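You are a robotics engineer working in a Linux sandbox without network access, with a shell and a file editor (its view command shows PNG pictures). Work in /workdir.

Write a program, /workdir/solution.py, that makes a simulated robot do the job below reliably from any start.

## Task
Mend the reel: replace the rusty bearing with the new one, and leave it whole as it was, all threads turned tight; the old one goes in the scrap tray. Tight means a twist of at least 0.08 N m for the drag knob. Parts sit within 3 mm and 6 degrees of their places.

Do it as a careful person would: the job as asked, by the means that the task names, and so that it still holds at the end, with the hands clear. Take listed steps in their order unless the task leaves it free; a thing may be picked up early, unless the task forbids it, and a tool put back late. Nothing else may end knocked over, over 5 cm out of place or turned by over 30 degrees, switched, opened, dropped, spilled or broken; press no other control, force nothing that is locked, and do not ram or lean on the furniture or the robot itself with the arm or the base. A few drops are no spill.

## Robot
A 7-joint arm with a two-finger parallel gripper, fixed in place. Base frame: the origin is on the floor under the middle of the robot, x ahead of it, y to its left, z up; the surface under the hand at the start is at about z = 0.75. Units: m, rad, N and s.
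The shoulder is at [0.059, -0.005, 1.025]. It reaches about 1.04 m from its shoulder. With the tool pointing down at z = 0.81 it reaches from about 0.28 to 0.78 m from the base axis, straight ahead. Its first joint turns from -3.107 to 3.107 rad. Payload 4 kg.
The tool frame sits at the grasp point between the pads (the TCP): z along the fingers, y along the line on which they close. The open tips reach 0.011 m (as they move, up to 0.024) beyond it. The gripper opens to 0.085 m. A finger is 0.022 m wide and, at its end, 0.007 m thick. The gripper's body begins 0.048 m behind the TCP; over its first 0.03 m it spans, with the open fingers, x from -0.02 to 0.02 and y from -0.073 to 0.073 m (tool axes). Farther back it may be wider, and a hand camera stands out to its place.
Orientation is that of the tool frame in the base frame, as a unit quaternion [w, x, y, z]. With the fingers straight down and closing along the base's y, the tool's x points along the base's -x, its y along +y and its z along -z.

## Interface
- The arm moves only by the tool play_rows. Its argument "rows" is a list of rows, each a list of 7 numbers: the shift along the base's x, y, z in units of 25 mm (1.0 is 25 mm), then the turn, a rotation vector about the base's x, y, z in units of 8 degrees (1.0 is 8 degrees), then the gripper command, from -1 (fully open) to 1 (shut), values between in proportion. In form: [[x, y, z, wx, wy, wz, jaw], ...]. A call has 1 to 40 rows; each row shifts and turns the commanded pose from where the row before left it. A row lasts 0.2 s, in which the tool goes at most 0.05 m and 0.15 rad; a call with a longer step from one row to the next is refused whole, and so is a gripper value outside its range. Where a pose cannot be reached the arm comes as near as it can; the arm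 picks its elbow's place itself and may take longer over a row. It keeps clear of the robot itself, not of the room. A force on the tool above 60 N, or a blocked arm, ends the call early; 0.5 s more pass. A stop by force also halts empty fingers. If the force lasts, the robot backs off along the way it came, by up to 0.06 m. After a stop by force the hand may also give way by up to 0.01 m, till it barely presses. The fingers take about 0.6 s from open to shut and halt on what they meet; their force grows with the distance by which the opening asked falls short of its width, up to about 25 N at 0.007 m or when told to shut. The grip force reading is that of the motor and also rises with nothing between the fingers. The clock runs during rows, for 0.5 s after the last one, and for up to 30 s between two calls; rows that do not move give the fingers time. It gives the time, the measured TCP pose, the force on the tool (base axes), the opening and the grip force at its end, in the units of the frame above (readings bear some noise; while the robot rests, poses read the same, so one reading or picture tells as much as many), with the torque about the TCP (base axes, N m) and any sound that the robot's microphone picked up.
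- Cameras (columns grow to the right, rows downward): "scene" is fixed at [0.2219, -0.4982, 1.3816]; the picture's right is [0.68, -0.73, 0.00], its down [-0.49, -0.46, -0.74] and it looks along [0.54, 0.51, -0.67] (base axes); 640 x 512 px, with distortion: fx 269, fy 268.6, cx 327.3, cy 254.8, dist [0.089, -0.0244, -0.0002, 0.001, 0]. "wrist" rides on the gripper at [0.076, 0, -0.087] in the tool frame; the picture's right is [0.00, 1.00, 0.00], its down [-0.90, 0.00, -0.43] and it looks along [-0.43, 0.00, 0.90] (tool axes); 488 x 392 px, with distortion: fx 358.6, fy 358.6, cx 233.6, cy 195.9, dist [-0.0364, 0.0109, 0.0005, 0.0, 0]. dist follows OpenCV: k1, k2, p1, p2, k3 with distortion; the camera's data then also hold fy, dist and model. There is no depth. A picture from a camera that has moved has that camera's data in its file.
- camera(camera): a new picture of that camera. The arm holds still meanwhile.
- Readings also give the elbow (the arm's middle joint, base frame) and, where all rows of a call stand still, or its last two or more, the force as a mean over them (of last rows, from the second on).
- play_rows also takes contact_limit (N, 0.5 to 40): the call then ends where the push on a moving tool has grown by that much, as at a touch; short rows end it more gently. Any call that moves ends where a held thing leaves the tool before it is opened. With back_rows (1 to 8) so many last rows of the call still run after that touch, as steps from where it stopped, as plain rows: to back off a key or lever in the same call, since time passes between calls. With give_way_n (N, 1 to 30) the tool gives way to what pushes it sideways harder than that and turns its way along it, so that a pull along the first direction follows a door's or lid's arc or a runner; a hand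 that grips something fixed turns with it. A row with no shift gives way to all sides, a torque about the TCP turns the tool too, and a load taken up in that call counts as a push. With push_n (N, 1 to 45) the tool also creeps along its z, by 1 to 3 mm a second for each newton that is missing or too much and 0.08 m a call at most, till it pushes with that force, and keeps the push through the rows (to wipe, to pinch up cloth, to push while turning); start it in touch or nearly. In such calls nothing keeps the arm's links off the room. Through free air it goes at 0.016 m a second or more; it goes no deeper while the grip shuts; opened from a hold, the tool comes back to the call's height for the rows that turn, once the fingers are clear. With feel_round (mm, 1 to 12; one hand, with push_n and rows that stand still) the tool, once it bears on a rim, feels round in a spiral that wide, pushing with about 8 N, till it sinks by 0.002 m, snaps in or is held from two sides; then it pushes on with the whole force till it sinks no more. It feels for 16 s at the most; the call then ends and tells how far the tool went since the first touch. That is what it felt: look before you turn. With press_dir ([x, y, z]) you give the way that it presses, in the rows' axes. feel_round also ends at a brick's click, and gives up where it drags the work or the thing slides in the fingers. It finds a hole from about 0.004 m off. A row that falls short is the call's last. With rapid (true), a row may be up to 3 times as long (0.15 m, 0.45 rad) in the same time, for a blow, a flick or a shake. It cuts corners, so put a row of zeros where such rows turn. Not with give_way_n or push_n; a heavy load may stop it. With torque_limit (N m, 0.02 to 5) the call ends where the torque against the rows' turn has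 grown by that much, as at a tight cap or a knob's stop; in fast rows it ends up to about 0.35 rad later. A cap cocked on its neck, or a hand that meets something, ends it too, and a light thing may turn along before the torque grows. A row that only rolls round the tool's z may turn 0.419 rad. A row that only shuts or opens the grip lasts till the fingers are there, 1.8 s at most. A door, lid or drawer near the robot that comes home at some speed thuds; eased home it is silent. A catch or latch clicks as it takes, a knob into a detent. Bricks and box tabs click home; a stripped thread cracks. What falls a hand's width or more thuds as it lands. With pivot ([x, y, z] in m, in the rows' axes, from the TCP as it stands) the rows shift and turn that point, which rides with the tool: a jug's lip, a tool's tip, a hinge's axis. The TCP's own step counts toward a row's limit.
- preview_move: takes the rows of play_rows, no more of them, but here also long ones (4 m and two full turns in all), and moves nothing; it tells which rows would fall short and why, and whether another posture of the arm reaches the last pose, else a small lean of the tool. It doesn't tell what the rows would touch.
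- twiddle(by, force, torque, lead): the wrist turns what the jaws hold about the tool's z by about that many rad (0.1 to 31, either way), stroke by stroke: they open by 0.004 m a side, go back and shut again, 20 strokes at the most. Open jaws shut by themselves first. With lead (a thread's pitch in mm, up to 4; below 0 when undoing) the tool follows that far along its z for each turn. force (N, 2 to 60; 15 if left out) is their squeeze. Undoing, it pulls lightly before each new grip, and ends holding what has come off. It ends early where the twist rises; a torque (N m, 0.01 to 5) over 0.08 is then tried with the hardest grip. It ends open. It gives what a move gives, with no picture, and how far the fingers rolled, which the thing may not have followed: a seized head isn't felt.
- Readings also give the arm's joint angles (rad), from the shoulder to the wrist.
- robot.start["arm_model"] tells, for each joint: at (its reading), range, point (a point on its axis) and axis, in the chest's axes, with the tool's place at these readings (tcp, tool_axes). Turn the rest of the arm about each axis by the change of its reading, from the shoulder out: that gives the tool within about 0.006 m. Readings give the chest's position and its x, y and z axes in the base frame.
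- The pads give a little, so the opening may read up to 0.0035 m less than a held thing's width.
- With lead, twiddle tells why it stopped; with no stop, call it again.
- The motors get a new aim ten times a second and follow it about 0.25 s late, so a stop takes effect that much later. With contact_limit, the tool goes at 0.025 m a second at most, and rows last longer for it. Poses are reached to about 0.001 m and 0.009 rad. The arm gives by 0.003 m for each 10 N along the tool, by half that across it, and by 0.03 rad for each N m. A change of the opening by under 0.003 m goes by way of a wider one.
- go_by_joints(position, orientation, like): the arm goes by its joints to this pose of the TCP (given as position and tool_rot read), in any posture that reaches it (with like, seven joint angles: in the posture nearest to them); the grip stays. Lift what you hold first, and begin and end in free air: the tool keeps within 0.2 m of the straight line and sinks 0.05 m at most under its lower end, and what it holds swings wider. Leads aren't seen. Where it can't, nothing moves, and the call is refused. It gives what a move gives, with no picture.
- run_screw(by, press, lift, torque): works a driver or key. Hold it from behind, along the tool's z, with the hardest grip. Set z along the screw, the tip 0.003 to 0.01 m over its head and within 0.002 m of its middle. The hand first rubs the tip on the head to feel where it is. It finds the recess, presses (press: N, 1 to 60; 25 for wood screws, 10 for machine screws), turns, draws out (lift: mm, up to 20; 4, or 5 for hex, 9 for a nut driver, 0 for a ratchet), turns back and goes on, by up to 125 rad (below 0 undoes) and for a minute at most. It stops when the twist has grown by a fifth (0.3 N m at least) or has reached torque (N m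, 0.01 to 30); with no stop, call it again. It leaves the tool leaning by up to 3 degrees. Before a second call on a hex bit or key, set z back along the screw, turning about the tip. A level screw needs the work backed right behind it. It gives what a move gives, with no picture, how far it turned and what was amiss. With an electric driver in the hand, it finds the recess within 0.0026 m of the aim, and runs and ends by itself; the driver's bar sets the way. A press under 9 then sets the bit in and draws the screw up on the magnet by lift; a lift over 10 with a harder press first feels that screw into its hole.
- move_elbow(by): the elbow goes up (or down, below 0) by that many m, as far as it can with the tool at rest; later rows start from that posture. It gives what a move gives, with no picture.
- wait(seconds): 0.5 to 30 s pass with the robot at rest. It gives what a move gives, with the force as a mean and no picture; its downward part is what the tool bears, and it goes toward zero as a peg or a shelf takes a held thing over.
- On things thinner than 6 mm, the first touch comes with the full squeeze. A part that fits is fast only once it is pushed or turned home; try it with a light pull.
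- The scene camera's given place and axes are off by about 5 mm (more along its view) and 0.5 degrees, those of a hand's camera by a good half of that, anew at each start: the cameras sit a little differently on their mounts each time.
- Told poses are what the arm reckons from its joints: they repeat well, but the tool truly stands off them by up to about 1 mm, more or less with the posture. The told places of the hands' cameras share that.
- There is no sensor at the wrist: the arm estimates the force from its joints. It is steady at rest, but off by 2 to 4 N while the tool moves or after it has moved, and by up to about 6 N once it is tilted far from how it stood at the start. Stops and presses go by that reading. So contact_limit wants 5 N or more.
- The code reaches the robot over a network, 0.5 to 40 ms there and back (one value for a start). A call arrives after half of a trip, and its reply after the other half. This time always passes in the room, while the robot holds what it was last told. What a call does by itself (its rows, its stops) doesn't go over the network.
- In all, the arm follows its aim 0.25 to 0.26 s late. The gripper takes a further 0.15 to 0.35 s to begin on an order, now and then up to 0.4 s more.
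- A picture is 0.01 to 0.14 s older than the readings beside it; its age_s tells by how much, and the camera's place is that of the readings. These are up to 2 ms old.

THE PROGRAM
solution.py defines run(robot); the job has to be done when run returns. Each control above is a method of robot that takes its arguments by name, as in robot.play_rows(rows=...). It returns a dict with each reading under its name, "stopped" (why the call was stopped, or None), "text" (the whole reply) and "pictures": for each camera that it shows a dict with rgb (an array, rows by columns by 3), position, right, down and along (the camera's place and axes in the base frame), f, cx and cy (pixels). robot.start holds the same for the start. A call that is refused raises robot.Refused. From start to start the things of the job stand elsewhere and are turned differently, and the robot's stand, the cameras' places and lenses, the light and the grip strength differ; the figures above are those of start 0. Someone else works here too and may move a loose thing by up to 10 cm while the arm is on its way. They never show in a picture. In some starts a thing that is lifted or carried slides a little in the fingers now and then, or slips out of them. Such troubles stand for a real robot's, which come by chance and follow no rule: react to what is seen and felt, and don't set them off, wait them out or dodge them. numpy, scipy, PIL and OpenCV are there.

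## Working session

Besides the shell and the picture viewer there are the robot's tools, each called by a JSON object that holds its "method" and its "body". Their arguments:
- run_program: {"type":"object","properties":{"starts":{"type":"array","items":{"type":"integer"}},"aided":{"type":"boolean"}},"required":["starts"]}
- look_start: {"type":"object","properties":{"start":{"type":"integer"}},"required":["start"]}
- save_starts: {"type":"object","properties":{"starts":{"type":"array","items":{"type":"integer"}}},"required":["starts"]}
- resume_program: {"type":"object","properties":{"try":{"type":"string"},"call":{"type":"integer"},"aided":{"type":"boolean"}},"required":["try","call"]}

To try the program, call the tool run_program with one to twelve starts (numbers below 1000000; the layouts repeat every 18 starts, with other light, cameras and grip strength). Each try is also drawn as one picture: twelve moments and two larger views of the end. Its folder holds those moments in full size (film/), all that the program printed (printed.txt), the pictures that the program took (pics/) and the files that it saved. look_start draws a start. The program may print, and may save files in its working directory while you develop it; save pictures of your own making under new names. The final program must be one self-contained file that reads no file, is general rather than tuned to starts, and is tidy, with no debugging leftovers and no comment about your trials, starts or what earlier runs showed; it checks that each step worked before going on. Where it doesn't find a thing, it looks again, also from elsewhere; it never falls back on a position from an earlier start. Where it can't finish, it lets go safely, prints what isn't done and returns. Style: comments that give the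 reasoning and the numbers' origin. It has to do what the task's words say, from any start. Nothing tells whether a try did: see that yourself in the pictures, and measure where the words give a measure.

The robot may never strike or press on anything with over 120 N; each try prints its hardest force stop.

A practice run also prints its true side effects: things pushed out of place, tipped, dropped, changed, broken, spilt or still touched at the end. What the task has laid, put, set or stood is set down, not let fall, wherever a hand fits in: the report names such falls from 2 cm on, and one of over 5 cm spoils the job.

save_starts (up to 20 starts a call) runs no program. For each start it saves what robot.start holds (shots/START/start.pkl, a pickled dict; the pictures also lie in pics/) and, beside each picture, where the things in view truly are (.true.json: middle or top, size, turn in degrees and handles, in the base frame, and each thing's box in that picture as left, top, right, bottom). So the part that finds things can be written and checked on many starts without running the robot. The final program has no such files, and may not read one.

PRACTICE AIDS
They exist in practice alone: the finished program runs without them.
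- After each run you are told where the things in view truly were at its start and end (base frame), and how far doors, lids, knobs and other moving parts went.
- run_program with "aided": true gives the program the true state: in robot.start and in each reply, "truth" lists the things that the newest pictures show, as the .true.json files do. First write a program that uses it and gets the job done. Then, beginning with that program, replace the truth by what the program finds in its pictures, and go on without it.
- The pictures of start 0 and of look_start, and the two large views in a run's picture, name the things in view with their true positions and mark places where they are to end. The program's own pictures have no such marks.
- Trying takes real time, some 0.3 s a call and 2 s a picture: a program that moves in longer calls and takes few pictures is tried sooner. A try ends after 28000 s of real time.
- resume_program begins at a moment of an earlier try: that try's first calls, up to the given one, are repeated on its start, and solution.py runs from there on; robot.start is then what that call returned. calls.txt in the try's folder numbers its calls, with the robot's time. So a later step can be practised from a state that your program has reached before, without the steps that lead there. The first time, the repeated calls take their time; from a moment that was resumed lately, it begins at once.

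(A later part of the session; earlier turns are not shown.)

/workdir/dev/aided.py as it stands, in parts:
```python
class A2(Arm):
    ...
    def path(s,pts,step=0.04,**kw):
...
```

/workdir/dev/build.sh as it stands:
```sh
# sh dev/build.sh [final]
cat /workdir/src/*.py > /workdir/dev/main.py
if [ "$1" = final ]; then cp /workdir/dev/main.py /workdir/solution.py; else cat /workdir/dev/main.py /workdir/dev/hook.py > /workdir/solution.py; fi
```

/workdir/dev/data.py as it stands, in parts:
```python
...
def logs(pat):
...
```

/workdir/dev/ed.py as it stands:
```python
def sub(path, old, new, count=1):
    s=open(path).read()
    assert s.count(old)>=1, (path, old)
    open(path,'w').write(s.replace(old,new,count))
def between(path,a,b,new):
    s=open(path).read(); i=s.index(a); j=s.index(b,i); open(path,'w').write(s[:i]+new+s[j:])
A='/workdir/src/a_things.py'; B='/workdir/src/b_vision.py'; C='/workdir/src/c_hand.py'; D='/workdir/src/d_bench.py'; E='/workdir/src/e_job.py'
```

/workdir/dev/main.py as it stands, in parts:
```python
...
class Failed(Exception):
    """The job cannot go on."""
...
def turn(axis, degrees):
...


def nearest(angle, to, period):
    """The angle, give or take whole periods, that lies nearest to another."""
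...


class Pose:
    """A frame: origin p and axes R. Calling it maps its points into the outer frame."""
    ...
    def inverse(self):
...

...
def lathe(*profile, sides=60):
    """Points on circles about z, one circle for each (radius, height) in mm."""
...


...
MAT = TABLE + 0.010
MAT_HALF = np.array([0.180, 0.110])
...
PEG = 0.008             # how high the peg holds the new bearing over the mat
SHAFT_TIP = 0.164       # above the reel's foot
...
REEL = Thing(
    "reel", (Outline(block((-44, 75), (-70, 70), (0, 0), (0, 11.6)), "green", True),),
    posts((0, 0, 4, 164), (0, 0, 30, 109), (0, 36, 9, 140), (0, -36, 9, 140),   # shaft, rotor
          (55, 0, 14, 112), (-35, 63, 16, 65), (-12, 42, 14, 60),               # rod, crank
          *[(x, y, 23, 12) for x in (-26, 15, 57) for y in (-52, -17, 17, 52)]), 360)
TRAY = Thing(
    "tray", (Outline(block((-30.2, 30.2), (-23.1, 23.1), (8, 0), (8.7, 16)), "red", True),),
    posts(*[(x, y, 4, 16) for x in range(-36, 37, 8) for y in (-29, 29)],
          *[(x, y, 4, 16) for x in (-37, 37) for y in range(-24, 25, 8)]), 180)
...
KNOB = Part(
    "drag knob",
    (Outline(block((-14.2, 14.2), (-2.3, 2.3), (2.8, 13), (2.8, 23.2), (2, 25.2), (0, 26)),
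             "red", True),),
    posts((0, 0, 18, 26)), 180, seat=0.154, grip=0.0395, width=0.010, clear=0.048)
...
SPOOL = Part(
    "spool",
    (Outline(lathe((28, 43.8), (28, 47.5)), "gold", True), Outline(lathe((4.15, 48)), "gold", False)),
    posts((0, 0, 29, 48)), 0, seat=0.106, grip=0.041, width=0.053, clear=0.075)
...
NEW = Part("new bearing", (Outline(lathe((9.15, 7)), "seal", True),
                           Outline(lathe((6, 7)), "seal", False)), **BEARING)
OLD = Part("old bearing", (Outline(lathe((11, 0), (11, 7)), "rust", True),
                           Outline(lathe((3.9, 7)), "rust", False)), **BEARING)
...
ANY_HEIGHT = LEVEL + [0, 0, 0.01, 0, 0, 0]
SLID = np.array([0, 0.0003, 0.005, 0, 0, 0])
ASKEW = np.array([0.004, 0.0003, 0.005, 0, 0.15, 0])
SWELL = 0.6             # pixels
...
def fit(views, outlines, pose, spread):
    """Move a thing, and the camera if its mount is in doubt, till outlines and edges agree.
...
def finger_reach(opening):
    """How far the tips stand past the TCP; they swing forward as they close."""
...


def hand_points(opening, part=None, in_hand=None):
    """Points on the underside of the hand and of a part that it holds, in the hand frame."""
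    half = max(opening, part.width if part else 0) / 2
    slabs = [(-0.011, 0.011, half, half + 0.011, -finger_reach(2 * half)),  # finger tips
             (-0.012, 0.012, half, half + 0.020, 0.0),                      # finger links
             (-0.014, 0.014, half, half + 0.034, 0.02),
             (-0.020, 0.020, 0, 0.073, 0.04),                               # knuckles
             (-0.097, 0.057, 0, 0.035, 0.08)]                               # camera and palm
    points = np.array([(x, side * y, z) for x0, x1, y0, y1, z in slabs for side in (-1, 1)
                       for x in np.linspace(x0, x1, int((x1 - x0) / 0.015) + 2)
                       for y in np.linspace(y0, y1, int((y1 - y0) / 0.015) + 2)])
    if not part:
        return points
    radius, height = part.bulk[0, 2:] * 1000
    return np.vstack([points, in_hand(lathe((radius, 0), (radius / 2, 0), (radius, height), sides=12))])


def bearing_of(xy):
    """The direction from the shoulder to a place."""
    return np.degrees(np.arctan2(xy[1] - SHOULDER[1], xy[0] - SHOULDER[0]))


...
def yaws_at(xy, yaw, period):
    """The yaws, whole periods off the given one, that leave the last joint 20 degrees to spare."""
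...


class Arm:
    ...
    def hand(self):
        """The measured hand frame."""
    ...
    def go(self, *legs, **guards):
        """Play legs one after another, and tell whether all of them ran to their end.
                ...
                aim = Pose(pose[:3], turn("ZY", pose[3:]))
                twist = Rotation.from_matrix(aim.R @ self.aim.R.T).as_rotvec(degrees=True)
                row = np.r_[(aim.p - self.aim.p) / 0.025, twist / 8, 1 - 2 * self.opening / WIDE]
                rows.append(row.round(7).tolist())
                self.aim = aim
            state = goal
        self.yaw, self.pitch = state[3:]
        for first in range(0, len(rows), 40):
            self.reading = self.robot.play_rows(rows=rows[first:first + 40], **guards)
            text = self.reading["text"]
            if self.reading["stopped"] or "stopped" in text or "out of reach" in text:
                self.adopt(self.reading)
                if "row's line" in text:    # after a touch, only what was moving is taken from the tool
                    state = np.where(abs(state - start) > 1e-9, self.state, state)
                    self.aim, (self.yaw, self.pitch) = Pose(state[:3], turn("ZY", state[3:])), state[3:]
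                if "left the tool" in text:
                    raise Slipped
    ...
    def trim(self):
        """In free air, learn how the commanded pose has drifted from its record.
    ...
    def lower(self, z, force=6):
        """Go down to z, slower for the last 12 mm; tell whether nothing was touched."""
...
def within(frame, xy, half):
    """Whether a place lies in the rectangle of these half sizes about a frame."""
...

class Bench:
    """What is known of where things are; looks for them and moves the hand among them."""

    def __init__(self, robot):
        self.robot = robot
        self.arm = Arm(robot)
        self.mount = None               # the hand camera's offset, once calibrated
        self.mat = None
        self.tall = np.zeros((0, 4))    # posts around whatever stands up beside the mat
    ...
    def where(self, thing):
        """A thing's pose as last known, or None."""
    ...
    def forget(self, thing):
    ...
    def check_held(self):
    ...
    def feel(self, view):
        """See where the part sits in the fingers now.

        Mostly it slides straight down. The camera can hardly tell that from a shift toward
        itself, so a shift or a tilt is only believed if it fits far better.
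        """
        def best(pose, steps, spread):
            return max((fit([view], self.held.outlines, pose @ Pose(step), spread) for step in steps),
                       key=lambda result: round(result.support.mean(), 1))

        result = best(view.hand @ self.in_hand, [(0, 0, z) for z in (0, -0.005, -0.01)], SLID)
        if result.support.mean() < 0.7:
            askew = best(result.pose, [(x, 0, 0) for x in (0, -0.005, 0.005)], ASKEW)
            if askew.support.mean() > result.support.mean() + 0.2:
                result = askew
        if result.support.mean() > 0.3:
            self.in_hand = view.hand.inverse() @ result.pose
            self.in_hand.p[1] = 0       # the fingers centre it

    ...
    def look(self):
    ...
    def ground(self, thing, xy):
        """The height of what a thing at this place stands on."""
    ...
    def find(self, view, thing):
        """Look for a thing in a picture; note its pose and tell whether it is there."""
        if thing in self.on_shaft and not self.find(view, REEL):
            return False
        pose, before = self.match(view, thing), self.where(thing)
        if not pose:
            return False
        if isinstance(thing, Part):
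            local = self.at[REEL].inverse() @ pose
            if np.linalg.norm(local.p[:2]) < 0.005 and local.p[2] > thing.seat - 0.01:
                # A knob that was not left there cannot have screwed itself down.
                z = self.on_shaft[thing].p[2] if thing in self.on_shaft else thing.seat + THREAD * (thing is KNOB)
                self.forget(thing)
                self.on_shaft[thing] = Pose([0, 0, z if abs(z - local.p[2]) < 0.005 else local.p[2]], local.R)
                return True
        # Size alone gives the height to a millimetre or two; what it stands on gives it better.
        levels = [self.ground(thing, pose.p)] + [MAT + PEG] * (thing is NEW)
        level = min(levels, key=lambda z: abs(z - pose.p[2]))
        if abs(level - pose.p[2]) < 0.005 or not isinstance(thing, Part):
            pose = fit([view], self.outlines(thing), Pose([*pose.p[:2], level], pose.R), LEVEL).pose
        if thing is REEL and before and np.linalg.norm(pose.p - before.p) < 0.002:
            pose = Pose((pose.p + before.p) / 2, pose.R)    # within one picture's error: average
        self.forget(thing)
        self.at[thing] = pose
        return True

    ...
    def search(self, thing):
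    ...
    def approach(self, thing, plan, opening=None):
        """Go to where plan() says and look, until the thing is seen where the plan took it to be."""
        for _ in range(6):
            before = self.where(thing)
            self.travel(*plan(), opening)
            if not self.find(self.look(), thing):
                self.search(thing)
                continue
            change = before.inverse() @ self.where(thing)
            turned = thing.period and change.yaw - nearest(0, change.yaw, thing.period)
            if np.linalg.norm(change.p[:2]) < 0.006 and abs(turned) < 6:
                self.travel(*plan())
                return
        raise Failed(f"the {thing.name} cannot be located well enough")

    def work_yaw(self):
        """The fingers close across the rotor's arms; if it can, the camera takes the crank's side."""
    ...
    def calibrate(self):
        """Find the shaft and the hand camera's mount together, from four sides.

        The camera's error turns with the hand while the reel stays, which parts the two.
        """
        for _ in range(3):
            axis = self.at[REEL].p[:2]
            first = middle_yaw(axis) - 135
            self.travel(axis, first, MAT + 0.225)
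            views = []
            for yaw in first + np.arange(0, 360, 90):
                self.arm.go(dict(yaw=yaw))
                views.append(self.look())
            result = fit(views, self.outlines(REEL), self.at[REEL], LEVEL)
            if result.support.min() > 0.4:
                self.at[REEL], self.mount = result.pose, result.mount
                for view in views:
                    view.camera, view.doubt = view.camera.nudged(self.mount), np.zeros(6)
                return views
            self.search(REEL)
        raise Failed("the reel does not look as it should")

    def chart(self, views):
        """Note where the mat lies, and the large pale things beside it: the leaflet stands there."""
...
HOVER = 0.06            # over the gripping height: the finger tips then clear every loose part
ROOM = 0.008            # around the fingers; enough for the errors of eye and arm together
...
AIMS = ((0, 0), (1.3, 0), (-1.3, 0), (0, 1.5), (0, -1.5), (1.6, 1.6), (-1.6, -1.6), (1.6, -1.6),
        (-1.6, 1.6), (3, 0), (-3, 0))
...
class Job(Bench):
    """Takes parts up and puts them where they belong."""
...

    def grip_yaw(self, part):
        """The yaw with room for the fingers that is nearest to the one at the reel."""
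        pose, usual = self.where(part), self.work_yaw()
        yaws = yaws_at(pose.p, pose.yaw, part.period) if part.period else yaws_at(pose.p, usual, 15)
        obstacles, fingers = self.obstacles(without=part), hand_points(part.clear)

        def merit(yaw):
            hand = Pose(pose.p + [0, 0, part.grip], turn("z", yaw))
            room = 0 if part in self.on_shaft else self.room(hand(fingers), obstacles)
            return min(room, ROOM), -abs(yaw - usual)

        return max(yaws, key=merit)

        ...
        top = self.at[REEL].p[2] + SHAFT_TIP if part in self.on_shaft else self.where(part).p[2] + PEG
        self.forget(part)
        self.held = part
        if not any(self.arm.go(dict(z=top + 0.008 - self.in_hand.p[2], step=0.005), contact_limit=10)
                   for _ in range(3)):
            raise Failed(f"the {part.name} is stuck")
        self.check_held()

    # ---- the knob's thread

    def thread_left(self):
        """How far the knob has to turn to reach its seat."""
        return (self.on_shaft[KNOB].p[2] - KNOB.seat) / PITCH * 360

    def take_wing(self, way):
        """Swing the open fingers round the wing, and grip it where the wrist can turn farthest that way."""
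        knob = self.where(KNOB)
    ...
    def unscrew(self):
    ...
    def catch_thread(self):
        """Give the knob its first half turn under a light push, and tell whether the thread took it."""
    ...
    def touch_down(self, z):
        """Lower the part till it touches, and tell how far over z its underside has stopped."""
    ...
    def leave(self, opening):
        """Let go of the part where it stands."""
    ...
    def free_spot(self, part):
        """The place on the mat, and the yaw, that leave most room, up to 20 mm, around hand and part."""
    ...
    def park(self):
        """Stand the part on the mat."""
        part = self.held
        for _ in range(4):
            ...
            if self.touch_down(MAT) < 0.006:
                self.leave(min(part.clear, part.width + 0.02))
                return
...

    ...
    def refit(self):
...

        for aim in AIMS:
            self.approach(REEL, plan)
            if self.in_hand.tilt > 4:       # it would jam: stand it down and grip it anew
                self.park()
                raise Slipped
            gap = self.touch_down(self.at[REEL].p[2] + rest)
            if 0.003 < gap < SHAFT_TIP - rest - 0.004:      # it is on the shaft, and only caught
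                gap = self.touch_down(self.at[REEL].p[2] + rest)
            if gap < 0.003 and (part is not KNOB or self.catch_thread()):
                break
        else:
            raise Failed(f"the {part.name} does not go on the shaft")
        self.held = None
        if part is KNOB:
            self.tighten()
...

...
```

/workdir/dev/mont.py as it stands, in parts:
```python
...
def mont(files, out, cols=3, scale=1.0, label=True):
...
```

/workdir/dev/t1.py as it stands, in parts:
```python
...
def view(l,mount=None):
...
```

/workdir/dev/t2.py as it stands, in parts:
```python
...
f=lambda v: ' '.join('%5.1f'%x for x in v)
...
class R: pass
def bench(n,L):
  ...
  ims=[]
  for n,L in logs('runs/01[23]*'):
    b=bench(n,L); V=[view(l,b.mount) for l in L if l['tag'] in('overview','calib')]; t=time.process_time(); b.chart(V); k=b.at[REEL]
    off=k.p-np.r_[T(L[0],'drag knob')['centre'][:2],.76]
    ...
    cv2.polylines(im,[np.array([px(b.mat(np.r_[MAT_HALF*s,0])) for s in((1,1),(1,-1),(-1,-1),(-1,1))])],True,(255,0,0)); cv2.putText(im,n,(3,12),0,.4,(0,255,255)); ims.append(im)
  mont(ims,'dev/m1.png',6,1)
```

```bash
cd /workdir && for s in 4 8 6 3; do echo == $s; grep -n "calibrated" runs/016_start$s/trace.txt | cut -c1-200; awk '/picture.*move:new\/refit/{f=1} f' runs/016_start$s/trace.txt | grep -v "picture\|travel\|take_wing\|close_on\|wind" | cut -c1-175 | sed 's/stopped in row/STOP/; s/play_rows//; s/the force on.*//; s/{.contact_limit.: 6}//' | awk -v s=$s '(s==6 && NR>28 && NR<50) || (s!=6 && NR<18)'; done
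```

```text
== 4
14: 12  12.4 calibrated 524.2 -369.9 760.0 0.6894472050747951 -3.7 -0.2 -4.8 0.4 3.7 3.1
106 207.8 feel new bearing 0.3 0.0 -19.7 true ('0.5 0.7 -20.2', 0)
106 207.8 find reel at 523.1 -369.9 760.0 yaw 0.4 true ([0.538, -0.367, 0.842], -90.0, 0) cpu 0.0
108 211.3    touch_down  18  p 523.9 -369.8 940.5 yaw 270.8 q7 101 F 2.1 -4.1 1.0 Tz 0.05 o 0.0213 STOP 7: 
109 211.3 feel new bearing 0.3 0.0 -19.9 true ('0.3 0.1 -20.0', 0)
109 211.3 touch_down 0.04457671896384008
111 212.5 feel new bearing 0.3 0.0 -20.4 true ('0.8 0.3 -20.3', 0)
111 212.5 find reel at 522.9 -369.8 760.0 yaw 0.4 true ([0.538, -0.367, 0.842], -90.0, 0) cpu 0.0
113 215.9    touch_down  18  p 524.0 -370.1 942.3 yaw 270.3 q7 100 F 2.5 -0.9 0.6 Tz 0.03 o 0.0213 STOP 7: 
114 215.9 feel new bearing 0.3 0.0 -19.4 true ('0.8 -0.0 -19.8', 0)
114 215.9 touch_down 0.04690100210611714
116 217.2 feel new bearing 0.3 0.0 -19.3 true ('0.3 0.4 -20.0', 0)
116 217.2 find reel at 522.9 -369.9 760.0 yaw 0.4 true ([0.538, -0.367, 0.842], -90.0, 0) cpu 0.0
118 220.6    touch_down  19  p 523.5 -368.7 943.7 yaw 270.3 q7 101 F 1.4 -3.3 0.4 Tz 0.03 o 0.0213 STOP 7: 
119 220.6 feel new bearing 0.3 0.0 -20.1 true ('0.4 0.5 -20.2', 0)
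119 220.6 touch_down 0.04763839637015799
121 221.8 feel new bearing 0.3 0.0 -19.9 true ('0.4 0.5 -19.9', 0)
121 221.8 find reel at 522.9 -369.9 760.0 yaw 0.4 true ([0.538, -0.367, 0.842], -90.0, 0) cpu 0.0
== 8
14: 12  13.4 calibrated 574.6 -369.9 760.0 -0.11911717845758997 3.4 3.9 -0.3 -4.4 2.3 -0.3
111 221.1 feel new bearing -0.4 0.0 -19.8 true ('-0.3 -0.4 -20.7', 1)
111 221.1 find reel at 573.8 -372.0 760.0 yaw -0.2 true ([0.589, -0.367, 0.842], -90.0, 0) cpu 0.0
113 224.4    touch_down  18  p 573.5 -372.8 944.4 yaw 269.8 q7 108 F -1.4 0.4 2.4 Tz 0.23 o 0.0209 STOP 7: 
114 224.4 feel new bearing -0.4 0.0 -19.9 true ('0.2 -0.5 -20.9', 1)
114 224.4 touch_down 0.04850174570842114
116 225.6 feel new bearing -0.4 0.0 -19.6 true ('0.3 0.0 -20.7', 1)
116 225.6 find reel at 573.9 -371.8 760.0 yaw -0.2 true ([0.589, -0.367, 0.842], -90.0, 0) cpu 0.0
118 229.0    touch_down  18  p 573.4 -373.9 944.3 yaw 269.8 q7 108 F -0.1 1.1 2.1 Tz 0.06 o 0.0209 STOP 7: 
119 229.0 feel new bearing -0.4 0.0 -20.2 true ('0.1 -0.4 -20.8', 1)
119 229.0 touch_down 0.04813840034723649
121 230.2 feel new bearing -0.4 0.0 -19.8 true ('-0.2 0.6 -20.2', 1)
121 230.2 find reel at 573.8 -371.0 760.0 yaw -0.1 true ([0.589, -0.367, 0.842], -90.0, 0) cpu 0.0
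123 235.8    touch_down  18  p 574.1 -369.9 896.6 yaw 269.8 q7 106 F -0.3 0.9 0.8 Tz 0.09 o 0.0209 STOP 18: 
124 235.8 feel new bearing -0.4 0.0 -19.8 true ('0.1 -0.1 -20.1', 1)
124 235.8 touch_down 0.0008233799748076365
125 238.0    let_go:new  5  p 574.4 -369.6 957.2 yaw 269.8 q7 109 F -0.9 -1.1 -0.7 Tz -0.02 o 0.04 
126 238.0 find reel at 573.7 -370.5 760.0 yaw -0.2 true ([0.589, -0.367, 0.842], -90.0, 0) cpu 0.0
== 6
14: 12  13.3 calibrated 575.1 -420.5 760.0 -0.11157741685723269 -2.9 2.7 2.0 -1.3 0.4 0.9
141 288.2 touch_down 0.005889055911104668
143 289.4 feel drag knob -2.1 0.0 -37.6 true ('-0.9 -0.1 -40.1', 0)
143 289.4 find reel at 575.6 -421.8 760.0 yaw -0.1 true ([0.589, -0.417, 0.842], -90.0, 0) cpu 0.1
145 293.0    touch_down  9  p 575.4 -424.9 963.7 yaw 269.7 q7 128 F 1.4 -0.2 0.8 Tz 0.01 o 0.0099 STOP 8: 
146 293.0 feel drag knob -2.1 0.0 -38.0 true ('-1.0 -0.4 -39.7', 0)
146 293.0 touch_down 0.00572558609891316
148 294.2 feel drag knob -2.1 0.0 -37.4 true ('-1.3 -0.3 -40.2', 1)
148 294.2 find reel at 575.4 -421.7 760.0 yaw -0.0 true ([0.589, -0.417, 0.842], -90.0, 0) cpu 0.0
150 298.1    touch_down  9  p 575.5 -421.6 960.0 yaw 269.7 q7 128 F 0.4 -0.6 -0.6 Tz 0.17 o 0.0099 STOP 9: 
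151 298.1 feel drag knob -2.1 0.0 -37.9 true ('-1.6 -0.5 -40.0', 0)
151 298.1 touch_down 0.0021024461338760014
152 299.0    catch_thread  1  p 575.6 -421.7 960.0 yaw 269.7 q7 128 F -1.4 1.6 1.0 Tz 0.19 o 0.0099 
154 303.4    comes_free  1  p 575.6 -420.8 959.8 yaw 89.6 q7 -43 F -2.9 4.7 -2.6 Tz 0.06 o 0.0099 
154 303.4 comes_free False
154 303.4 catch_thread True
194 425.3    let_go:drag  6  p 575.9 -421.6 1012.6 yaw 269.5 q7 124 F 1.0 -0.8 -0.5 Tz -0.12 o 0.0476 
195 425.3 find reel at 575.7 -421.7 760.0 yaw -0.0 true ([0.59, -0.418, 0.842], -90.0, 0) cpu 0.1
195 425.3 find drag knob at 575.7 -421.7 914.0 yaw -90.3 on shaft err -0.3 -0.7 -0.0 true ([0.576, -0.421, 0.927], -90.0, 0) cpu 0.1
196 426.7    withdraw  1  p 575.7 -421.8 1012.7 yaw 269.5 q7 124 F 1.3 -1.1 -0.3 Tz -0.09 o 0.052 
197 435.2 end, cpu 11
== 3
14: 12  11.8 calibrated 525.6 -369.3 760.0 0.7057469303923118 -1.2 0.1 -7.2 2.8 -1.4 -0.3
110 221.6 feel new bearing 1.6 0.0 -20.6 true ('1.8 0.1 -19.5', 0)
110 221.6 find reel at 525.9 -368.6 760.0 yaw 0.2 true ([0.539, -0.366, 0.842], -90.0, 0) cpu 0.0
112 225.9    touch_down  18  p 525.9 -367.7 920.6 yaw 270.3 q7 99 F -0.4 -1.9 -0.8 Tz -0.12 o 0.0207 STOP 11: 
113 225.9 feel new bearing 1.6 0.0 -20.8 true ('2.4 0.0 -20.1', 0)
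113 225.9 touch_down 0.02381979954570601
114 227.5    touch_down  9  p 525.6 -367.5 910.2 yaw 270.3 q7 99 F -0.3 -2.2 1.5 Tz 0.06 o 0.0207 STOP 5: 
115 227.5 feel new bearing 1.6 0.0 -20.5 true ('2.6 0.3 -19.7', 0)
115 227.5 touch_down 0.013730916128326554
117 229.0 feel new bearing 1.6 0.0 -20.5 true ('1.9 -0.7 -20.4', 0)
117 229.0 find reel at 525.7 -368.4 760.0 yaw 0.1 true ([0.539, -0.366, 0.842], -90.0, 0) cpu 0.0
119 234.8    touch_down  18  p 525.9 -367.4 896.2 yaw 270.2 q7 99 F -2.6 -1.2 1.8 Tz -0.02 o 0.0207 STOP 18: 
120 234.8 feel new bearing 1.6 0.0 -20.4 true ('2.7 0.0 -20.7', 0)
120 234.8 touch_down -0.00019174973172719767
121 236.9    let_go:new  5  p 526.2 -368.1 956.3 yaw 270.2 q7 102 F 0.3 -1.2 -0.4 Tz -0.19 o 0.04 
122 236.9 find reel at 525.8 -368.2 760.0 yaw 0.1 true ([0.539, -0.366, 0.842], -90.0, 0) cpu 0.0
122 236.9 find new bearing at 525.8 -368.2 876.0 yaw 0.2 on shaft err -0.2 1.8 0.5 true ([0.526, -0.37, 0.879], -90.0, 0) cpu 0.1
124 239.3 find spool at 442.2 -255.8 760.0 yaw -96.4 err 0.3 1.3 -0.0 true ([0.442, -0.257, 0.784], -90.0, 0) cpu 0.0
```

```bash
cd /workdir && cat > dev/t6.py <<'E'
import sys,re,glob,numpy as np
for d in sorted(glob.glob(sys.argv[1])):
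    L=open(d+'/trace.txt').read().split('\n'); cal=None; out=[]; tag=''; last=None
    for i,l in enumerate(L):
        m=re.search(r'calibrated (\S+) (\S+)',l)
        if m: cal=np.array([float(m[1]),float(m[2])])
        m=re.search(r'picture \d+ (\S+)',l)
        if m: tag=m[1]
        m=re.search(r' p (\S+) (\S+) (\S+) yaw (\S+)',l)
        if m: last=np.array([float(x) for x in m.groups()])
        m=re.search(r'feel .*? (-?[\d.]+) 0.0 (\S+) true',l)
        if m: ih=float(m[1])
        m=re.search(r'find reel at (\S+) (\S+)',l)
        if m: est=np.array([float(m[1]),float(m[2])])
        m=re.search(r' touch_down (-?[\d.e-]+)$',l)
        if m and 'refit' in tag:
            a=np.radians(last[3]); p=last[:2]+ih*np.array([np.cos(a),np.sin(a)])
            out.append('%s%s(%.1f %.1f|est %.1f %.1f)'%(tag[5],'+' if float(m[1])<.003 else 'X%.0f'%(float(m[1])*1000),*(p-cal),*(est-cal)))
    print(d[5:],' '.join(out))
E
python3 dev/t6.py 'runs/01[56]*'
```

```text
015_start0 n+(-0.2 0.2|est -0.5 0.5) s+(-0.3 0.6|est -0.7 0.8) d+(-0.1 -0.5|est -0.5 0.6)
015_start12 n+(0.1 0.1|est -0.3 0.3) s+(-0.2 -0.5|est -0.4 0.1) d+(0.4 -0.2|est -0.7 -0.1)
015_start17 n+(0.3 -0.1|est -0.4 0.1) s+(-0.3 -0.2|est -0.4 0.0) d+(0.4 -0.3|est -0.4 -0.3)
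016_start1 
016_start11 nX39(-0.2 0.3|est 0.0 -0.1) n+(-0.3 0.2|est 0.0 -0.1) s+(-0.2 -0.4|est 0.0 0.7) d+(-0.3 0.4|est 0.3 1.1)
016_start2 n+(-0.1 0.6|est 0.1 0.3) s+(0.2 0.3|est 0.1 0.5) d+(-0.2 0.1|est 0.2 0.8)
016_start3 nX24(0.3 0.0|est 0.3 0.7) nX14(0.0 0.2|est 0.3 0.7) n+(0.3 0.3|est 0.1 0.9) sX39(0.1 0.0|est 0.0 0.9) s+(0.2 0.1|est 0.0 0.9) d+(-0.1 0.2|est 0.4 0.9)
016_start4 nX45(-0.3 -0.2|est -1.1 0.0) nX47(-0.2 -0.5|est -1.3 0.1) nX48(-0.7 0.9|est -1.3 0.0) n+(0.2 0.0|est -1.3 0.0) s+(-0.9 -1.7|est -1.4 -2.1) d+(-0.1 -0.6|est -1.0 -1.0)
016_start5 n+(-0.4 -0.3|est -0.7 0.2) s+(-0.6 -0.1|est -0.8 0.0) d+(-0.3 0.5|est -0.7 -0.2)
016_start6 n+(0.6 -0.5|est 0.2 -0.6) s+(0.6 -0.9|est 0.2 -0.8) dX6(-0.4 -2.4|est 0.5 -1.7) dX6(0.3 -2.3|est 0.5 -1.3) d+(0.4 1.0|est 0.3 -1.2)
016_start7 n+(0.2 0.7|est 0.0 0.3) s+(0.1 0.0|est -0.1 0.2)
016_start8 nX49(-1.1 -2.5|est -0.8 -2.1) nX48(-1.2 -3.6|est -0.7 -1.9) n+(-0.5 0.4|est -0.8 -1.1) s+(-0.5 -0.6|est -0.7 -0.7) d+(-0.2 0.3|est -0.7 -1.3)
016_start9 n+(-0.1 0.4|est -0.2 0.1) s+(0.0 -0.3|est -0.4 0.0) d+(-0.2 -0.1|est -0.2 -0.1)
```

```bash
cd /workdir && awk '/picture.*move:drag\/fetch:drag\/reach_for:drag\/approach/{n++} n>=2' runs/016_start6/trace.txt | awk '/find drag knob at .* 760.0/{f=1} f' | tail -n +1 | grep -A22 "picture 3[0-9] move:drag/fetch\|picture 2[89] move:drag/fetch" | cut -c1-200 | head -24; for d in runs/01[56]*; do echo -n "${d#runs/}: "; grep "feel drag" $d/trace.txt | awk '{printf "%s/%s(%s %s) ", $6,$8,$10,$12}' | tr -d "'," | sed 's/((/(/g'; echo; done
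```

```text
134 275.2 picture 29 move:drag/fetch:drag/reach_for:drag
134 275.2 find drag knob at 482.7 -473.9 760.0 yaw -90.6 err -0.3 -1.8 0.0 true ([0.483, -0.472, 0.773], 90.0, 0) cpu 0.0
135 276.6    close_on:drag play_rows 1  p 483.0 -471.8 800.0 yaw 89.8 q7 -30 F 0.0 -0.5 -1.0 Tz 0.08 o 0.0099 
136 277.9    fetch:drag play_rows 4 {'contact_limit': 10} p 483.0 -471.7 816.1 yaw 89.8 q7 -30 F 0.8 -0.7 -1.2 Tz 0.07 o 0.0099 
137 284.5    travel play_rows 30  p 574.3 -423.9 977.5 yaw 269.7 q7 128 F 1.2 -1.3 -1.4 Tz 0.04 o 0.0099 
138 284.5 picture 30 move:drag/refit/approach:reel
138 284.5 feel drag knob -2.1 0.0 -38.2 true ('-1.0 -0.3 -39.5', 1)
138 284.5 find reel at 575.6 -422.2 760.0 yaw -0.1 true ([0.589, -0.417, 0.842], -90.0, 0) cpu 0.0
139 285.9    travel play_rows 4  p 574.6 -424.8 977.0 yaw 269.7 q7 128 F 0.9 -0.7 -0.9 Tz 0.02 o 0.0099 
140 288.2    touch_down play_rows 9 {'contact_limit': 6} p 574.7 -425.0 963.6 yaw 269.7 q7 128 F 0.0 0.4 0.6 Tz 0.12 o 0.0099 stopped in row 8: the force on the tool changed by as much as was asked; t
141 288.2 picture 31 move:drag/refit/touch_down
141 288.2 feel drag knob -2.1 0.0 -37.7 true ('-1.1 -0.7 -39.6', 0)
141 288.2 touch_down 0.005889055911104668
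142 289.4    travel play_rows 3  p 575.1 -425.8 975.1 yaw 269.7 q7 129 F 1.0 -0.4 -1.0 Tz 0.04 o 0.0099 
143 289.4 picture 32 move:drag/refit/approach:reel
143 289.4 feel drag knob -2.1 0.0 -37.6 true ('-0.9 -0.1 -40.1', 0)
143 289.4 find reel at 575.6 -421.8 760.0 yaw -0.1 true ([0.589, -0.417, 0.842], -90.0, 0) cpu 0.1
144 290.9    travel play_rows 4  p 575.1 -425.8 975.2 yaw 269.7 q7 129 F 0.8 -0.8 -0.7 Tz 0.03 o 0.0099 
145 293.0    touch_down play_rows 9 {'contact_limit': 6} p 575.4 -424.9 963.7 yaw 269.7 q7 128 F 1.4 -0.2 0.8 Tz 0.01 o 0.0099 stopped in row 8: the force on the tool changed by as much as was asked; 
146 293.0 picture 33 move:drag/refit/touch_down
146 293.0 feel drag knob -2.1 0.0 -38.0 true ('-1.0 -0.4 -39.7', 0)
146 293.0 touch_down 0.00572558609891316
147 294.2    travel play_rows 3  p 575.3 -422.3 976.2 yaw 269.7 q7 128 F 1.1 0.1 -1.2 Tz -0.08 o 0.0099 
015_start0: -0.5/-38.4(0.1 -39.2) -0.5/-38.5(0.1 -38.8) 0.2/-40.9(-1.0 -40.0) 0.2/-41.7(0.1 -39.6) 
015_start12: -0.5/-37.6(0.5 -39.4) -0.5/-37.9(0.0 -39.0) -1.2/-40.2(-1.4 -39.3) -1.2/-40.9(-1.9 -39.9) 
015_start17: -0.4/-39.7(-0.1 -40.8) -0.4/-39.5(0.1 -41.1) 0.0/-40.4(-0.3 -40.0) 0.0/-40.4(-0.6 -39.8) 
016_start1: -0.6/-38.7(-0.9 -39.5) -0.6/-38.6(-0.8 -39.3) 
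016_start11: 0.2/-39.8(0.4 -38.7) 0.2/-40.0(0.0 -39.3) -0.4/-38.6(-0.5 -39.4) -0.4/-38.0(-0.0 -39.0) 
016_start2: -0.3/-41.2(-0.3 -39.1) -0.3/-41.3(-1.0 -39.6) 0.3/-40.0(0.9 -39.5) 0.3/-40.2(1.2 -39.5) 
016_start3: 0.5/-40.6(0.2 -39.8) 0.5/-40.7(0.0 -39.5) 0.3/-38.7(1.6 -38.5) 0.3/-39.6(1.2 -38.9) 
016_start4: -0.2/-39.4(-0.5 -40.0) -0.2/-39.5(-1.2 -40.1) -0.1/-41.8(0.1 -41.8) -0.1/-42.7(-0.5 -42.1) 
016_start5: -0.4/-39.2(0.1 -73.9) -1.0/-38.5(-0.8 -39.0) -1.0/-38.0(-0.4 -39.0) 0.4/-38.8(0.4 -39.4) 0.4/-40.0(-0.1 -40.2) 
016_start6: -0.3/-41.0(-1.2 -39.1) -0.3/-40.0(-0.8 -39.2) -2.1/-38.2(-1.0 -39.5) -2.1/-37.7(-1.1 -39.6) -2.1/-37.6(-0.9 -40.1) -2.1/-38.0(-1.0 -39.7) -2.1/-37.4(-1.3 -40.2) -2.1/-37.9(-1.6 -40.0) 
016_start7: -0.3/-40.0(-0.2 -39.6) -0.3/-40.1(-0.2 -39.5) 
016_start8: -0.5/-39.6(-0.6 -39.2) -0.5/-39.0(-0.5 -39.2) -0.1/-38.5(0.1 -38.8) -0.1/-38.4(0.4 -38.7) 
016_start9: -0.4/-39.7(-0.6 -39.0) -0.4/-39.4(-0.4 -39.1) 1.0/-39.7(1.3 -38.5) 1.0/-39.6(1.2 -38.8) 
```

```bash
cd /workdir && cp -r src /tmp/src_v3 && cat > /tmp/e.py <<'E'
import sys; sys.path.insert(0,'dev')
from ed import *
# hand model
between(C,'def hand_points','def bearing_of','''def hand_points(opening, part=None, in_hand=None):
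    """Points on the underside of the hand and of a part that it holds, in the hand frame."""
    half = max(opening, part.width if part else 0) / 2
    slabs = [(-0.011, 0.011, half, half + 0.011, -finger_reach(2 * half)),  # finger tips
             (-0.012, 0.012, half, half + 0.020, 0.0),                      # finger links
             (-0.014, 0.014, half, half + 0.034, 0.02),
             (-0.020, 0.020, 0, 0.073, 0.045),                              # knuckles
             (-0.097, 0.057, 0, 0.020, 0.08)]                               # camera and its mount
    points = np.array([(x, side * y, z) for x0, x1, y0, y1, z in slabs for side in (-1, 1)
                       for x in np.linspace(x0, x1, int((x1 - x0) / 0.015) + 2)
                       for y in np.linspace(y0, y1, int((y1 - y0) / 0.015) + 2)])
    points = np.vstack([points, lathe((38, 85), (46, 140), sides=16)])      # palm and wrist
    if not part:
        return points
    radius, height = part.bulk[0, 2:] * 1000
    return np.vstack([points, in_hand(lathe((radius, 0), (radius / 2, 0), (radius, height), sides=12))])


''')
# reel stays where it was calibrated
sub(D,'''        if thing is REEL and before and np.linalg.norm(pose.p - before.p) < 0.002:
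            pose = Pose((pose.p + before.p) / 2, pose.R)    # within one picture's error: average
''','''        if thing is REEL and self.mount is not None and alike(thing, pose, before, 0.0045):
            return True     # one picture of its base is too coarse to better the calibration
''')
sub(D,'''class Bench:''','''def alike(thing, pose, other, shift):
    """Whether two poses of a thing agree to within that shift and 6 degrees."""
    change = other.inverse() @ pose
    turned = thing.period and change.yaw - nearest(0, change.yaw, thing.period)
    return np.linalg.norm(change.p[:2]) < shift and abs(turned) < 6


class Bench:''')
sub(D,'''                self.search(thing)
                continue
            change = before.inverse() @ self.where(thing)
            turned = thing.period and change.yaw - nearest(0, change.yaw, thing.period)
            if np.linalg.norm(change.p[:2]) < 0.006 and abs(turned) < 6:
''','''                self.search(thing)
            elif alike(thing, self.where(thing), before, 0.006):
''')
# feel
sub(B,'''SLID = np.array([0, 0.0003, 0.005, 0, 0, 0])
''','''HELD = np.array([0.0007, 0.0003, 0.0012, 0, 0, 0])
SLID = np.array([0, 0.0003, 0.005, 0, 0, 0])
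''')
between(D,'        Mostly it slides straight down.','        if result.support.mean() > 0.3:','''        If it slides, it mostly slides straight down. The camera can hardly tell that from a
        shift toward itself, so a larger shift or a tilt is only believed if it fits far better.
        """
        def best(pose, steps, spread):
            return max((fit([view], self.held.outlines, pose @ Pose(step), spread) for step in steps),
                       key=lambda result: round(result.support.mean(), 1))

        before = view.hand @ self.in_hand
        result = best(before, [(0, 0, z) for z in (0, -0.005, -0.01)], SLID)
        if result.support.mean() < 0.7:
            askew = best(result.pose, [(x, 0, 0) for x in (0, -0.005, 0.005)], ASKEW)
            if askew.support.mean() > result.support.mean() + 0.2:
                result = askew
        elif np.linalg.norm(result.pose.p - before.p) < 0.003:
            result = best(before, [(0, 0, 0)], HELD)
''')
# grips
between(E,'    def grip_yaw','    # ---- the knob\'s thread','''    def grip_yaw(self, part, blocked=()):
        """The yaw with room for the hand that is nearest to the one at the reel.

        The closing fingers turn the knob's wing square from up to 30 degrees off. At any
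        other yaw they hold it by its ends, which only serves to carry it to a better place.
        """
        pose, usual = self.where(part), self.work_yaw()
        if part in self.on_shaft:
            return min(yaws_at(pose.p, pose.yaw, 180), key=lambda y: abs(y - usual)) if part.period else usual
        obstacles, fingers = self.obstacles(without=part), hand_points(part.clear)

        def merit(yaw):
            room = self.room(Pose(pose.p + [0, 0, part.grip], turn("z", yaw))(fingers), obstacles)
            skew = part.period and abs(yaw - nearest(pose.yaw, yaw, part.period))
            return (min(room, ROOM) - np.interp(skew, (0, 30, 45), (0, 0.002, 0.005))
                    - 0.01 * sum(abs(yaw - other) < 25 for other in blocked) - 1e-6 * abs(yaw - usual))

        return max(yaws_at(pose.p, pose.yaw if part.period else usual, 15), key=merit)

    def reach_for(self, part):
        """Bring the open fingers down around a part."""
        def plan():
            pose = self.where(part)
            return pose.p[:2], self.grip_yaw(part, blocked), pose.p[2] + part.grip + HOVER

        arm, blocked = self.arm, []
        for _ in range(6):
            self.approach(part, plan, part.clear)
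            pose, above = self.where(part), arm.aim.p[2]
            lowest = self.ground(part, pose.p) + finger_reach(part.width) + 0.001
            if not arm.lower(max(pose.p[2] + part.grip, lowest)):
                blocked.append(arm.yaw)
            elif part in self.on_shaft or self.find(self.look(), part) and alike(part, self.where(part), pose, 0.003):
                return
            arm.go(dict(z=above, step=0.015))
        raise Failed(f"the fingers do not get round the {part.name}")

    def close_on(self, part):
        self.arm.go(dict(opening=0))
        if not part.width - 0.004 < self.arm.reading["opening"] < 2 * part.bulk[0, 2] + 0.003:
            raise Slipped
        seen = self.arm.hand.inverse() @ self.where(part)
        self.in_hand = Pose(seen.p * [1, 0, 1], np.eye(3) if self.square(part) else seen.R)

    def square(self, part):
        return abs(self.arm.reading["opening"] - part.width) < 0.004

    def ease(self, back):
        """A bore that is pressed sideways catches. Back off, and yield to the side that the shaft pushes to."""
        self.arm.go(dict(xy=self.arm.hand.p[:2], z=self.arm.aim.p[2] + back))

    def fetch(self, part):
        """Grip a part and draw it straight up, clear of any shaft or peg."""
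        self.reach_for(part)
        if part is KNOB and part in self.on_shaft:
            self.unscrew()
        else:
            self.close_on(part)
        top = self.at[REEL].p[2] + SHAFT_TIP if part in self.on_shaft else self.where(part).p[2] + PEG
        self.forget(part)
        self.held = part
        for pull in (10, 10, 13, 13, 16, 20):
            if self.arm.go(dict(z=top + 0.008 - self.in_hand.p[2], step=0.005), contact_limit=pull):
                self.check_held()
                return
            self.ease(-0.002)
        raise Failed(f"the {part.name} is stuck")

''')
sub(E,'''dict(yaw=yaw))
        self.close_on(KNOB)''','''dict(yaw=yaw))
        self.arm.trim()
        self.close_on(KNOB)''')
sub(E,'self.leave(min(part.clear, part.width + 0.02))','self.leave(min(part.clear, self.arm.reading["opening"] + 0.02))')
between(E,'        for aim in AIMS:','        else:\n            raise Failed(f"the {part.name} does not go on','''        for aim in AIMS:
            if self.square(part):
                self.approach(REEL, plan)
            if self.in_hand.tilt > 4 or not self.square(part):      # it would jam: stand it down and grip it anew
                self.park()
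                raise Slipped
            for _ in range(4):
                gap = self.touch_down(self.at[REEL].p[2] + rest)
                if not 0.003 < gap < SHAFT_TIP - rest - 0.002:      # it is home, or has missed the shaft
                    break
                self.ease(0.002)
            if self.catch_thread() if part is KNOB else gap < 0.003:
                break
''')
E
python3 /tmp/e.py && sh dev/build.sh && python3 -m pyflakes dev/main.py; python3 dev/t5.py 2>&1 | cut -c1-200
```

```text
012_start1 | -91.8 -60.7 yaw 270 room 8 2.3s | -73.0 113.3 yaw 270 room 18 0.5s grip yaws [270, 270, 270] tray -0:-0/-3/2 90:-0/-3/0 180:-0/-3/2 270:4/11/18
012_start2 |  51.3 -133.6 yaw 270 room 16 2.5s | -73.0 130.1 yaw 270 room 32 0.6s grip yaws [270, 270, 270] tray -0:4/10/12 90:-1/-1/-1 180:4/10/12 270:14/19/23
012_start5 | -91.8 -40.5 yaw -0 room 10 2.5s | -73.0 113.3 yaw 270 room 18 0.4s grip yaws [270, 270, 0] tray -0:-2/5/6 90:-1/-3/0 180:-2/5/6 270:7/12/18
013_start0 | -91.8 -42.5 yaw 0 room 11 2.0s | -73.0 111.2 yaw 270 room 17 0.4s grip yaws [270, 270, 0] tray -0:2/-0/5 90:-1/-2/-1 180:2/-0/5 270:7/14/21
013_start11 | -91.8  81.0 yaw 180 room 17 2.2s | -73.0 -113.3 yaw 270 room 26 0.5s grip yaws [300, 270, 180] tray 104:34/34/34 194:16/16/18 284:41/41/38
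013_start12 | -91.8 -60.7 yaw 271 room 9 2.3s | -73.0 113.3 yaw 271 room 18 0.4s grip yaws [271, 271, 271] tray -0:-1/6/13 90:-1/-3/1 180:-1/6/13 270:15/20/23
013_start3 | -91.8 -60.7 yaw 271 room 9 2.3s | -73.0 113.3 yaw 271 room 18 0.5s grip yaws [271, 271, 271] tray -0:0/-3/2 90:-0/-3/-0 180:0/-3/2 270:4/11/18
013_start4 | -93.8 -60.7 yaw 271 room 10 2.3s | -75.0 113.3 yaw 271 room 20 0.5s grip yaws [271, 271, 271] tray 0:8/8/9 90:8/7/8 180:8/8/9 270:10/15/21
013_start6 | -91.8 -42.5 yaw -0 room 11 2.5s | -73.0 111.3 yaw 270 room 17 0.5s grip yaws [270, 270, 0] tray -1:-3/2/-2 89:-3/-2/-2 179:-3/2/-2 269:-0/7/14
013_start7 |  59.6 -131.6 yaw 270 room 18 2.3s | -75.0 113.2 yaw 270 room 20 0.4s grip yaws [270, 270, 270] tray -1:-1/-1/-1 89:-3/-2/-3 179:-1/-1/-1 269:-2/2/9
013_start9 | -91.8 -40.5 yaw 0 room 10 2.1s | -73.0 113.2 yaw 270 room 18 0.6s grip yaws [270, 270, 0] tray -0:4/2/7 90:0/1/0 180:4/2/7 270:8/14/21
python3.13: No module named pyflakes
```

```bash
cd /workdir && cat > /tmp/e.py <<'E'
import sys; sys.path.insert(0,'dev')
from ed import *
between(E,'    def close_on','    def ease','''    def close_on(self, part):
        self.arm.go(dict(opening=0))
        seen = self.arm.hand.inverse() @ self.where(part)
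        by_ends = part is KNOB and part not in self.on_shaft and 0.014 < self.arm.reading["opening"] < 0.039
        if not by_ends and not self.square(part):
            raise Slipped
        self.in_hand = Pose(seen.p * [1, 0, 1], seen.R if by_ends else np.eye(3))

    def square(self, part):
        """Whether the fingers hold the part across its proper width."""
        return abs(self.arm.reading["opening"] - part.width) < 0.004

''')
E
python3 /tmp/e.py && sh dev/build.sh && cat > dev/t7.py <<'E'
import sys,time; sys.path.insert(0,'dev')
from t2 import *
rng=np.random.default_rng(0); ims=[]
for n,L in logs('runs/01[23]*'):
    b0=bench(n,L); r=R(); r.start=L[0]['now']; b=Job(r); b.mount=b0.mount; b.at=b0.at
    V=[view(l,b.mount) for l in L if l['tag'] in('overview','calib')]; b.chart(V); k=b.at[REEL]
    for th in (TRAY,NEW): assert any(b.find(v,th) for v in V)
    out=n
    for part in (KNOB,SPOOL):
        b.forget(part); xy,yaw=b.free_spot(part); b.at[part]=Pose([*xy,MAT],turn('z',yaw))
    b.forget(OLD)
    im=np.zeros((400,400,3),np.uint8); px=lambda p:tuple(np.round((np.array(p[:2])-k.p[:2])*800+200).astype(int)[::-1].tolist())
    for o in b.obstacles(): cv2.circle(im,px(o),max(1,int(o[2]*800)),(255,255,255) if o[3]>1 else (0,255,0),1)
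    cv2.polylines(im,[np.array([px(b.mat(np.r_[MAT_HALF*s,0])) for s in((1,1),(1,-1),(-1,-1),(-1,1))])],True,(255,0,0)); cv2.putText(im,n,(3,12),0,.4,(0,255,255)); ims.append(im)
    for part in (NEW,SPOOL,KNOB):
        home=b.at[part]; res=[]
        while len(res)<40:
            a=rng.uniform(0,7); xy=home.p[:2]+rng.uniform(.05,.1)*np.array([np.cos(a),np.sin(a)]); ob=b.obstacles(without=part)
            if (np.linalg.norm(ob[:,:2]-xy,axis=1)-ob[:,2]).min()<part.bulk[0,2]+.003 or not within(b.mat,xy,MAT_HALF-part.bulk[0,2]*.5) or within(b.at[TRAY],xy,(.04,.032)): continue
            b.at[part]=p=Pose([*xy,MAT],home.R@turn('z',rng.uniform(-30,30))); yaw=b.grip_yaw(part)
            room=b.room(Pose(p.p+[0,0,part.grip],turn('z',yaw))(hand_points(part.clear)),ob); skew=part.period and abs(yaw-nearest(p.yaw,yaw,180))
            res.append((room,skew)); cv2.circle(im,px(xy),3,(0,0,255) if room<0 else (0,255,255) if room<.003 else (255,200,0),-1)
        res=np.array(res); out+=' | %s %s blocked %.2f tight %.2f ends %.2f'%(part.name[:5],f((home.p-k.p)[:2]*1000),(res[:,0]<0).mean(),(res[:,0]<.003).mean(),(res[:,1]>31).mean())
        b.forget(part); b.on_shaft[part]=Pose([0,0,part.seat])
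    print(out)
mont(ims,'dev/m1.png',4,1)
E
python3 dev/t7.py
```

```text
012_start1 | new b  38.4 137.1 blocked 0.28 tight 0.30 ends 0.00 | spool -73.0 113.3 blocked 0.00 tight 0.00 ends 0.00 | drag  -91.8 -60.7 blocked 0.03 tight 0.17 ends 0.40
012_start2 | new b  40.8 136.8 blocked 0.28 tight 0.33 ends 0.00 | spool -73.0 130.1 blocked 0.00 tight 0.00 ends 0.00 | drag   51.3 -133.6 blocked 0.38 tight 0.72 ends 0.10
012_start5 | new b  39.2 136.4 blocked 0.25 tight 0.25 ends 0.00 | spool -73.0 113.3 blocked 0.00 tight 0.00 ends 0.00 | drag  -91.8 -40.5 blocked 0.07 tight 0.15 ends 0.07
013_start0 | new b  39.4 136.1 blocked 0.15 tight 0.20 ends 0.00 | spool -73.0 111.2 blocked 0.00 tight 0.00 ends 0.00 | drag  -91.8 -42.5 blocked 0.07 tight 0.17 ends 0.07
013_start11 | new b  39.3 136.0 blocked 0.23 tight 0.35 ends 0.00 | spool -73.0 -113.3 blocked 0.20 tight 0.30 ends 0.00 | drag  -91.8  81.0 blocked 0.10 tight 0.15 ends 0.40
013_start12 | new b  37.4 137.1 blocked 0.17 tight 0.20 ends 0.00 | spool -73.0 113.3 blocked 0.00 tight 0.00 ends 0.00 | drag  -91.8 -60.7 blocked 0.05 tight 0.10 ends 0.25
013_start3 | new b  38.3 136.1 blocked 0.15 tight 0.20 ends 0.00 | spool -73.0 113.3 blocked 0.00 tight 0.00 ends 0.00 | drag  -91.8 -60.7 blocked 0.10 tight 0.17 ends 0.42
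013_start4 | new b  37.6 136.2 blocked 0.15 tight 0.20 ends 0.00 | spool -75.0 113.3 blocked 0.00 tight 0.00 ends 0.00 | drag  -93.8 -60.7 blocked 0.12 tight 0.25 ends 0.47
013_start6 | new b  39.1 134.0 blocked 0.17 tight 0.20 ends 0.00 | spool -73.0 111.3 blocked 0.00 tight 0.00 ends 0.00 | drag  -91.8 -42.5 blocked 0.10 tight 0.20 ends 0.10
013_start7 | new b  38.2 135.7 blocked 0.30 tight 0.30 ends 0.00 | spool -75.0 113.2 blocked 0.00 tight 0.00 ends 0.00 | drag   59.6 -131.6 blocked 0.38 tight 0.65 ends 0.15
013_start9 | new b  38.8 135.5 blocked 0.12 tight 0.15 ends 0.00 | spool -73.0 113.2 blocked 0.00 tight 0.03 ends 0.00 | drag  -91.8 -40.5 blocked 0.07 tight 0.15 ends 0.15
```

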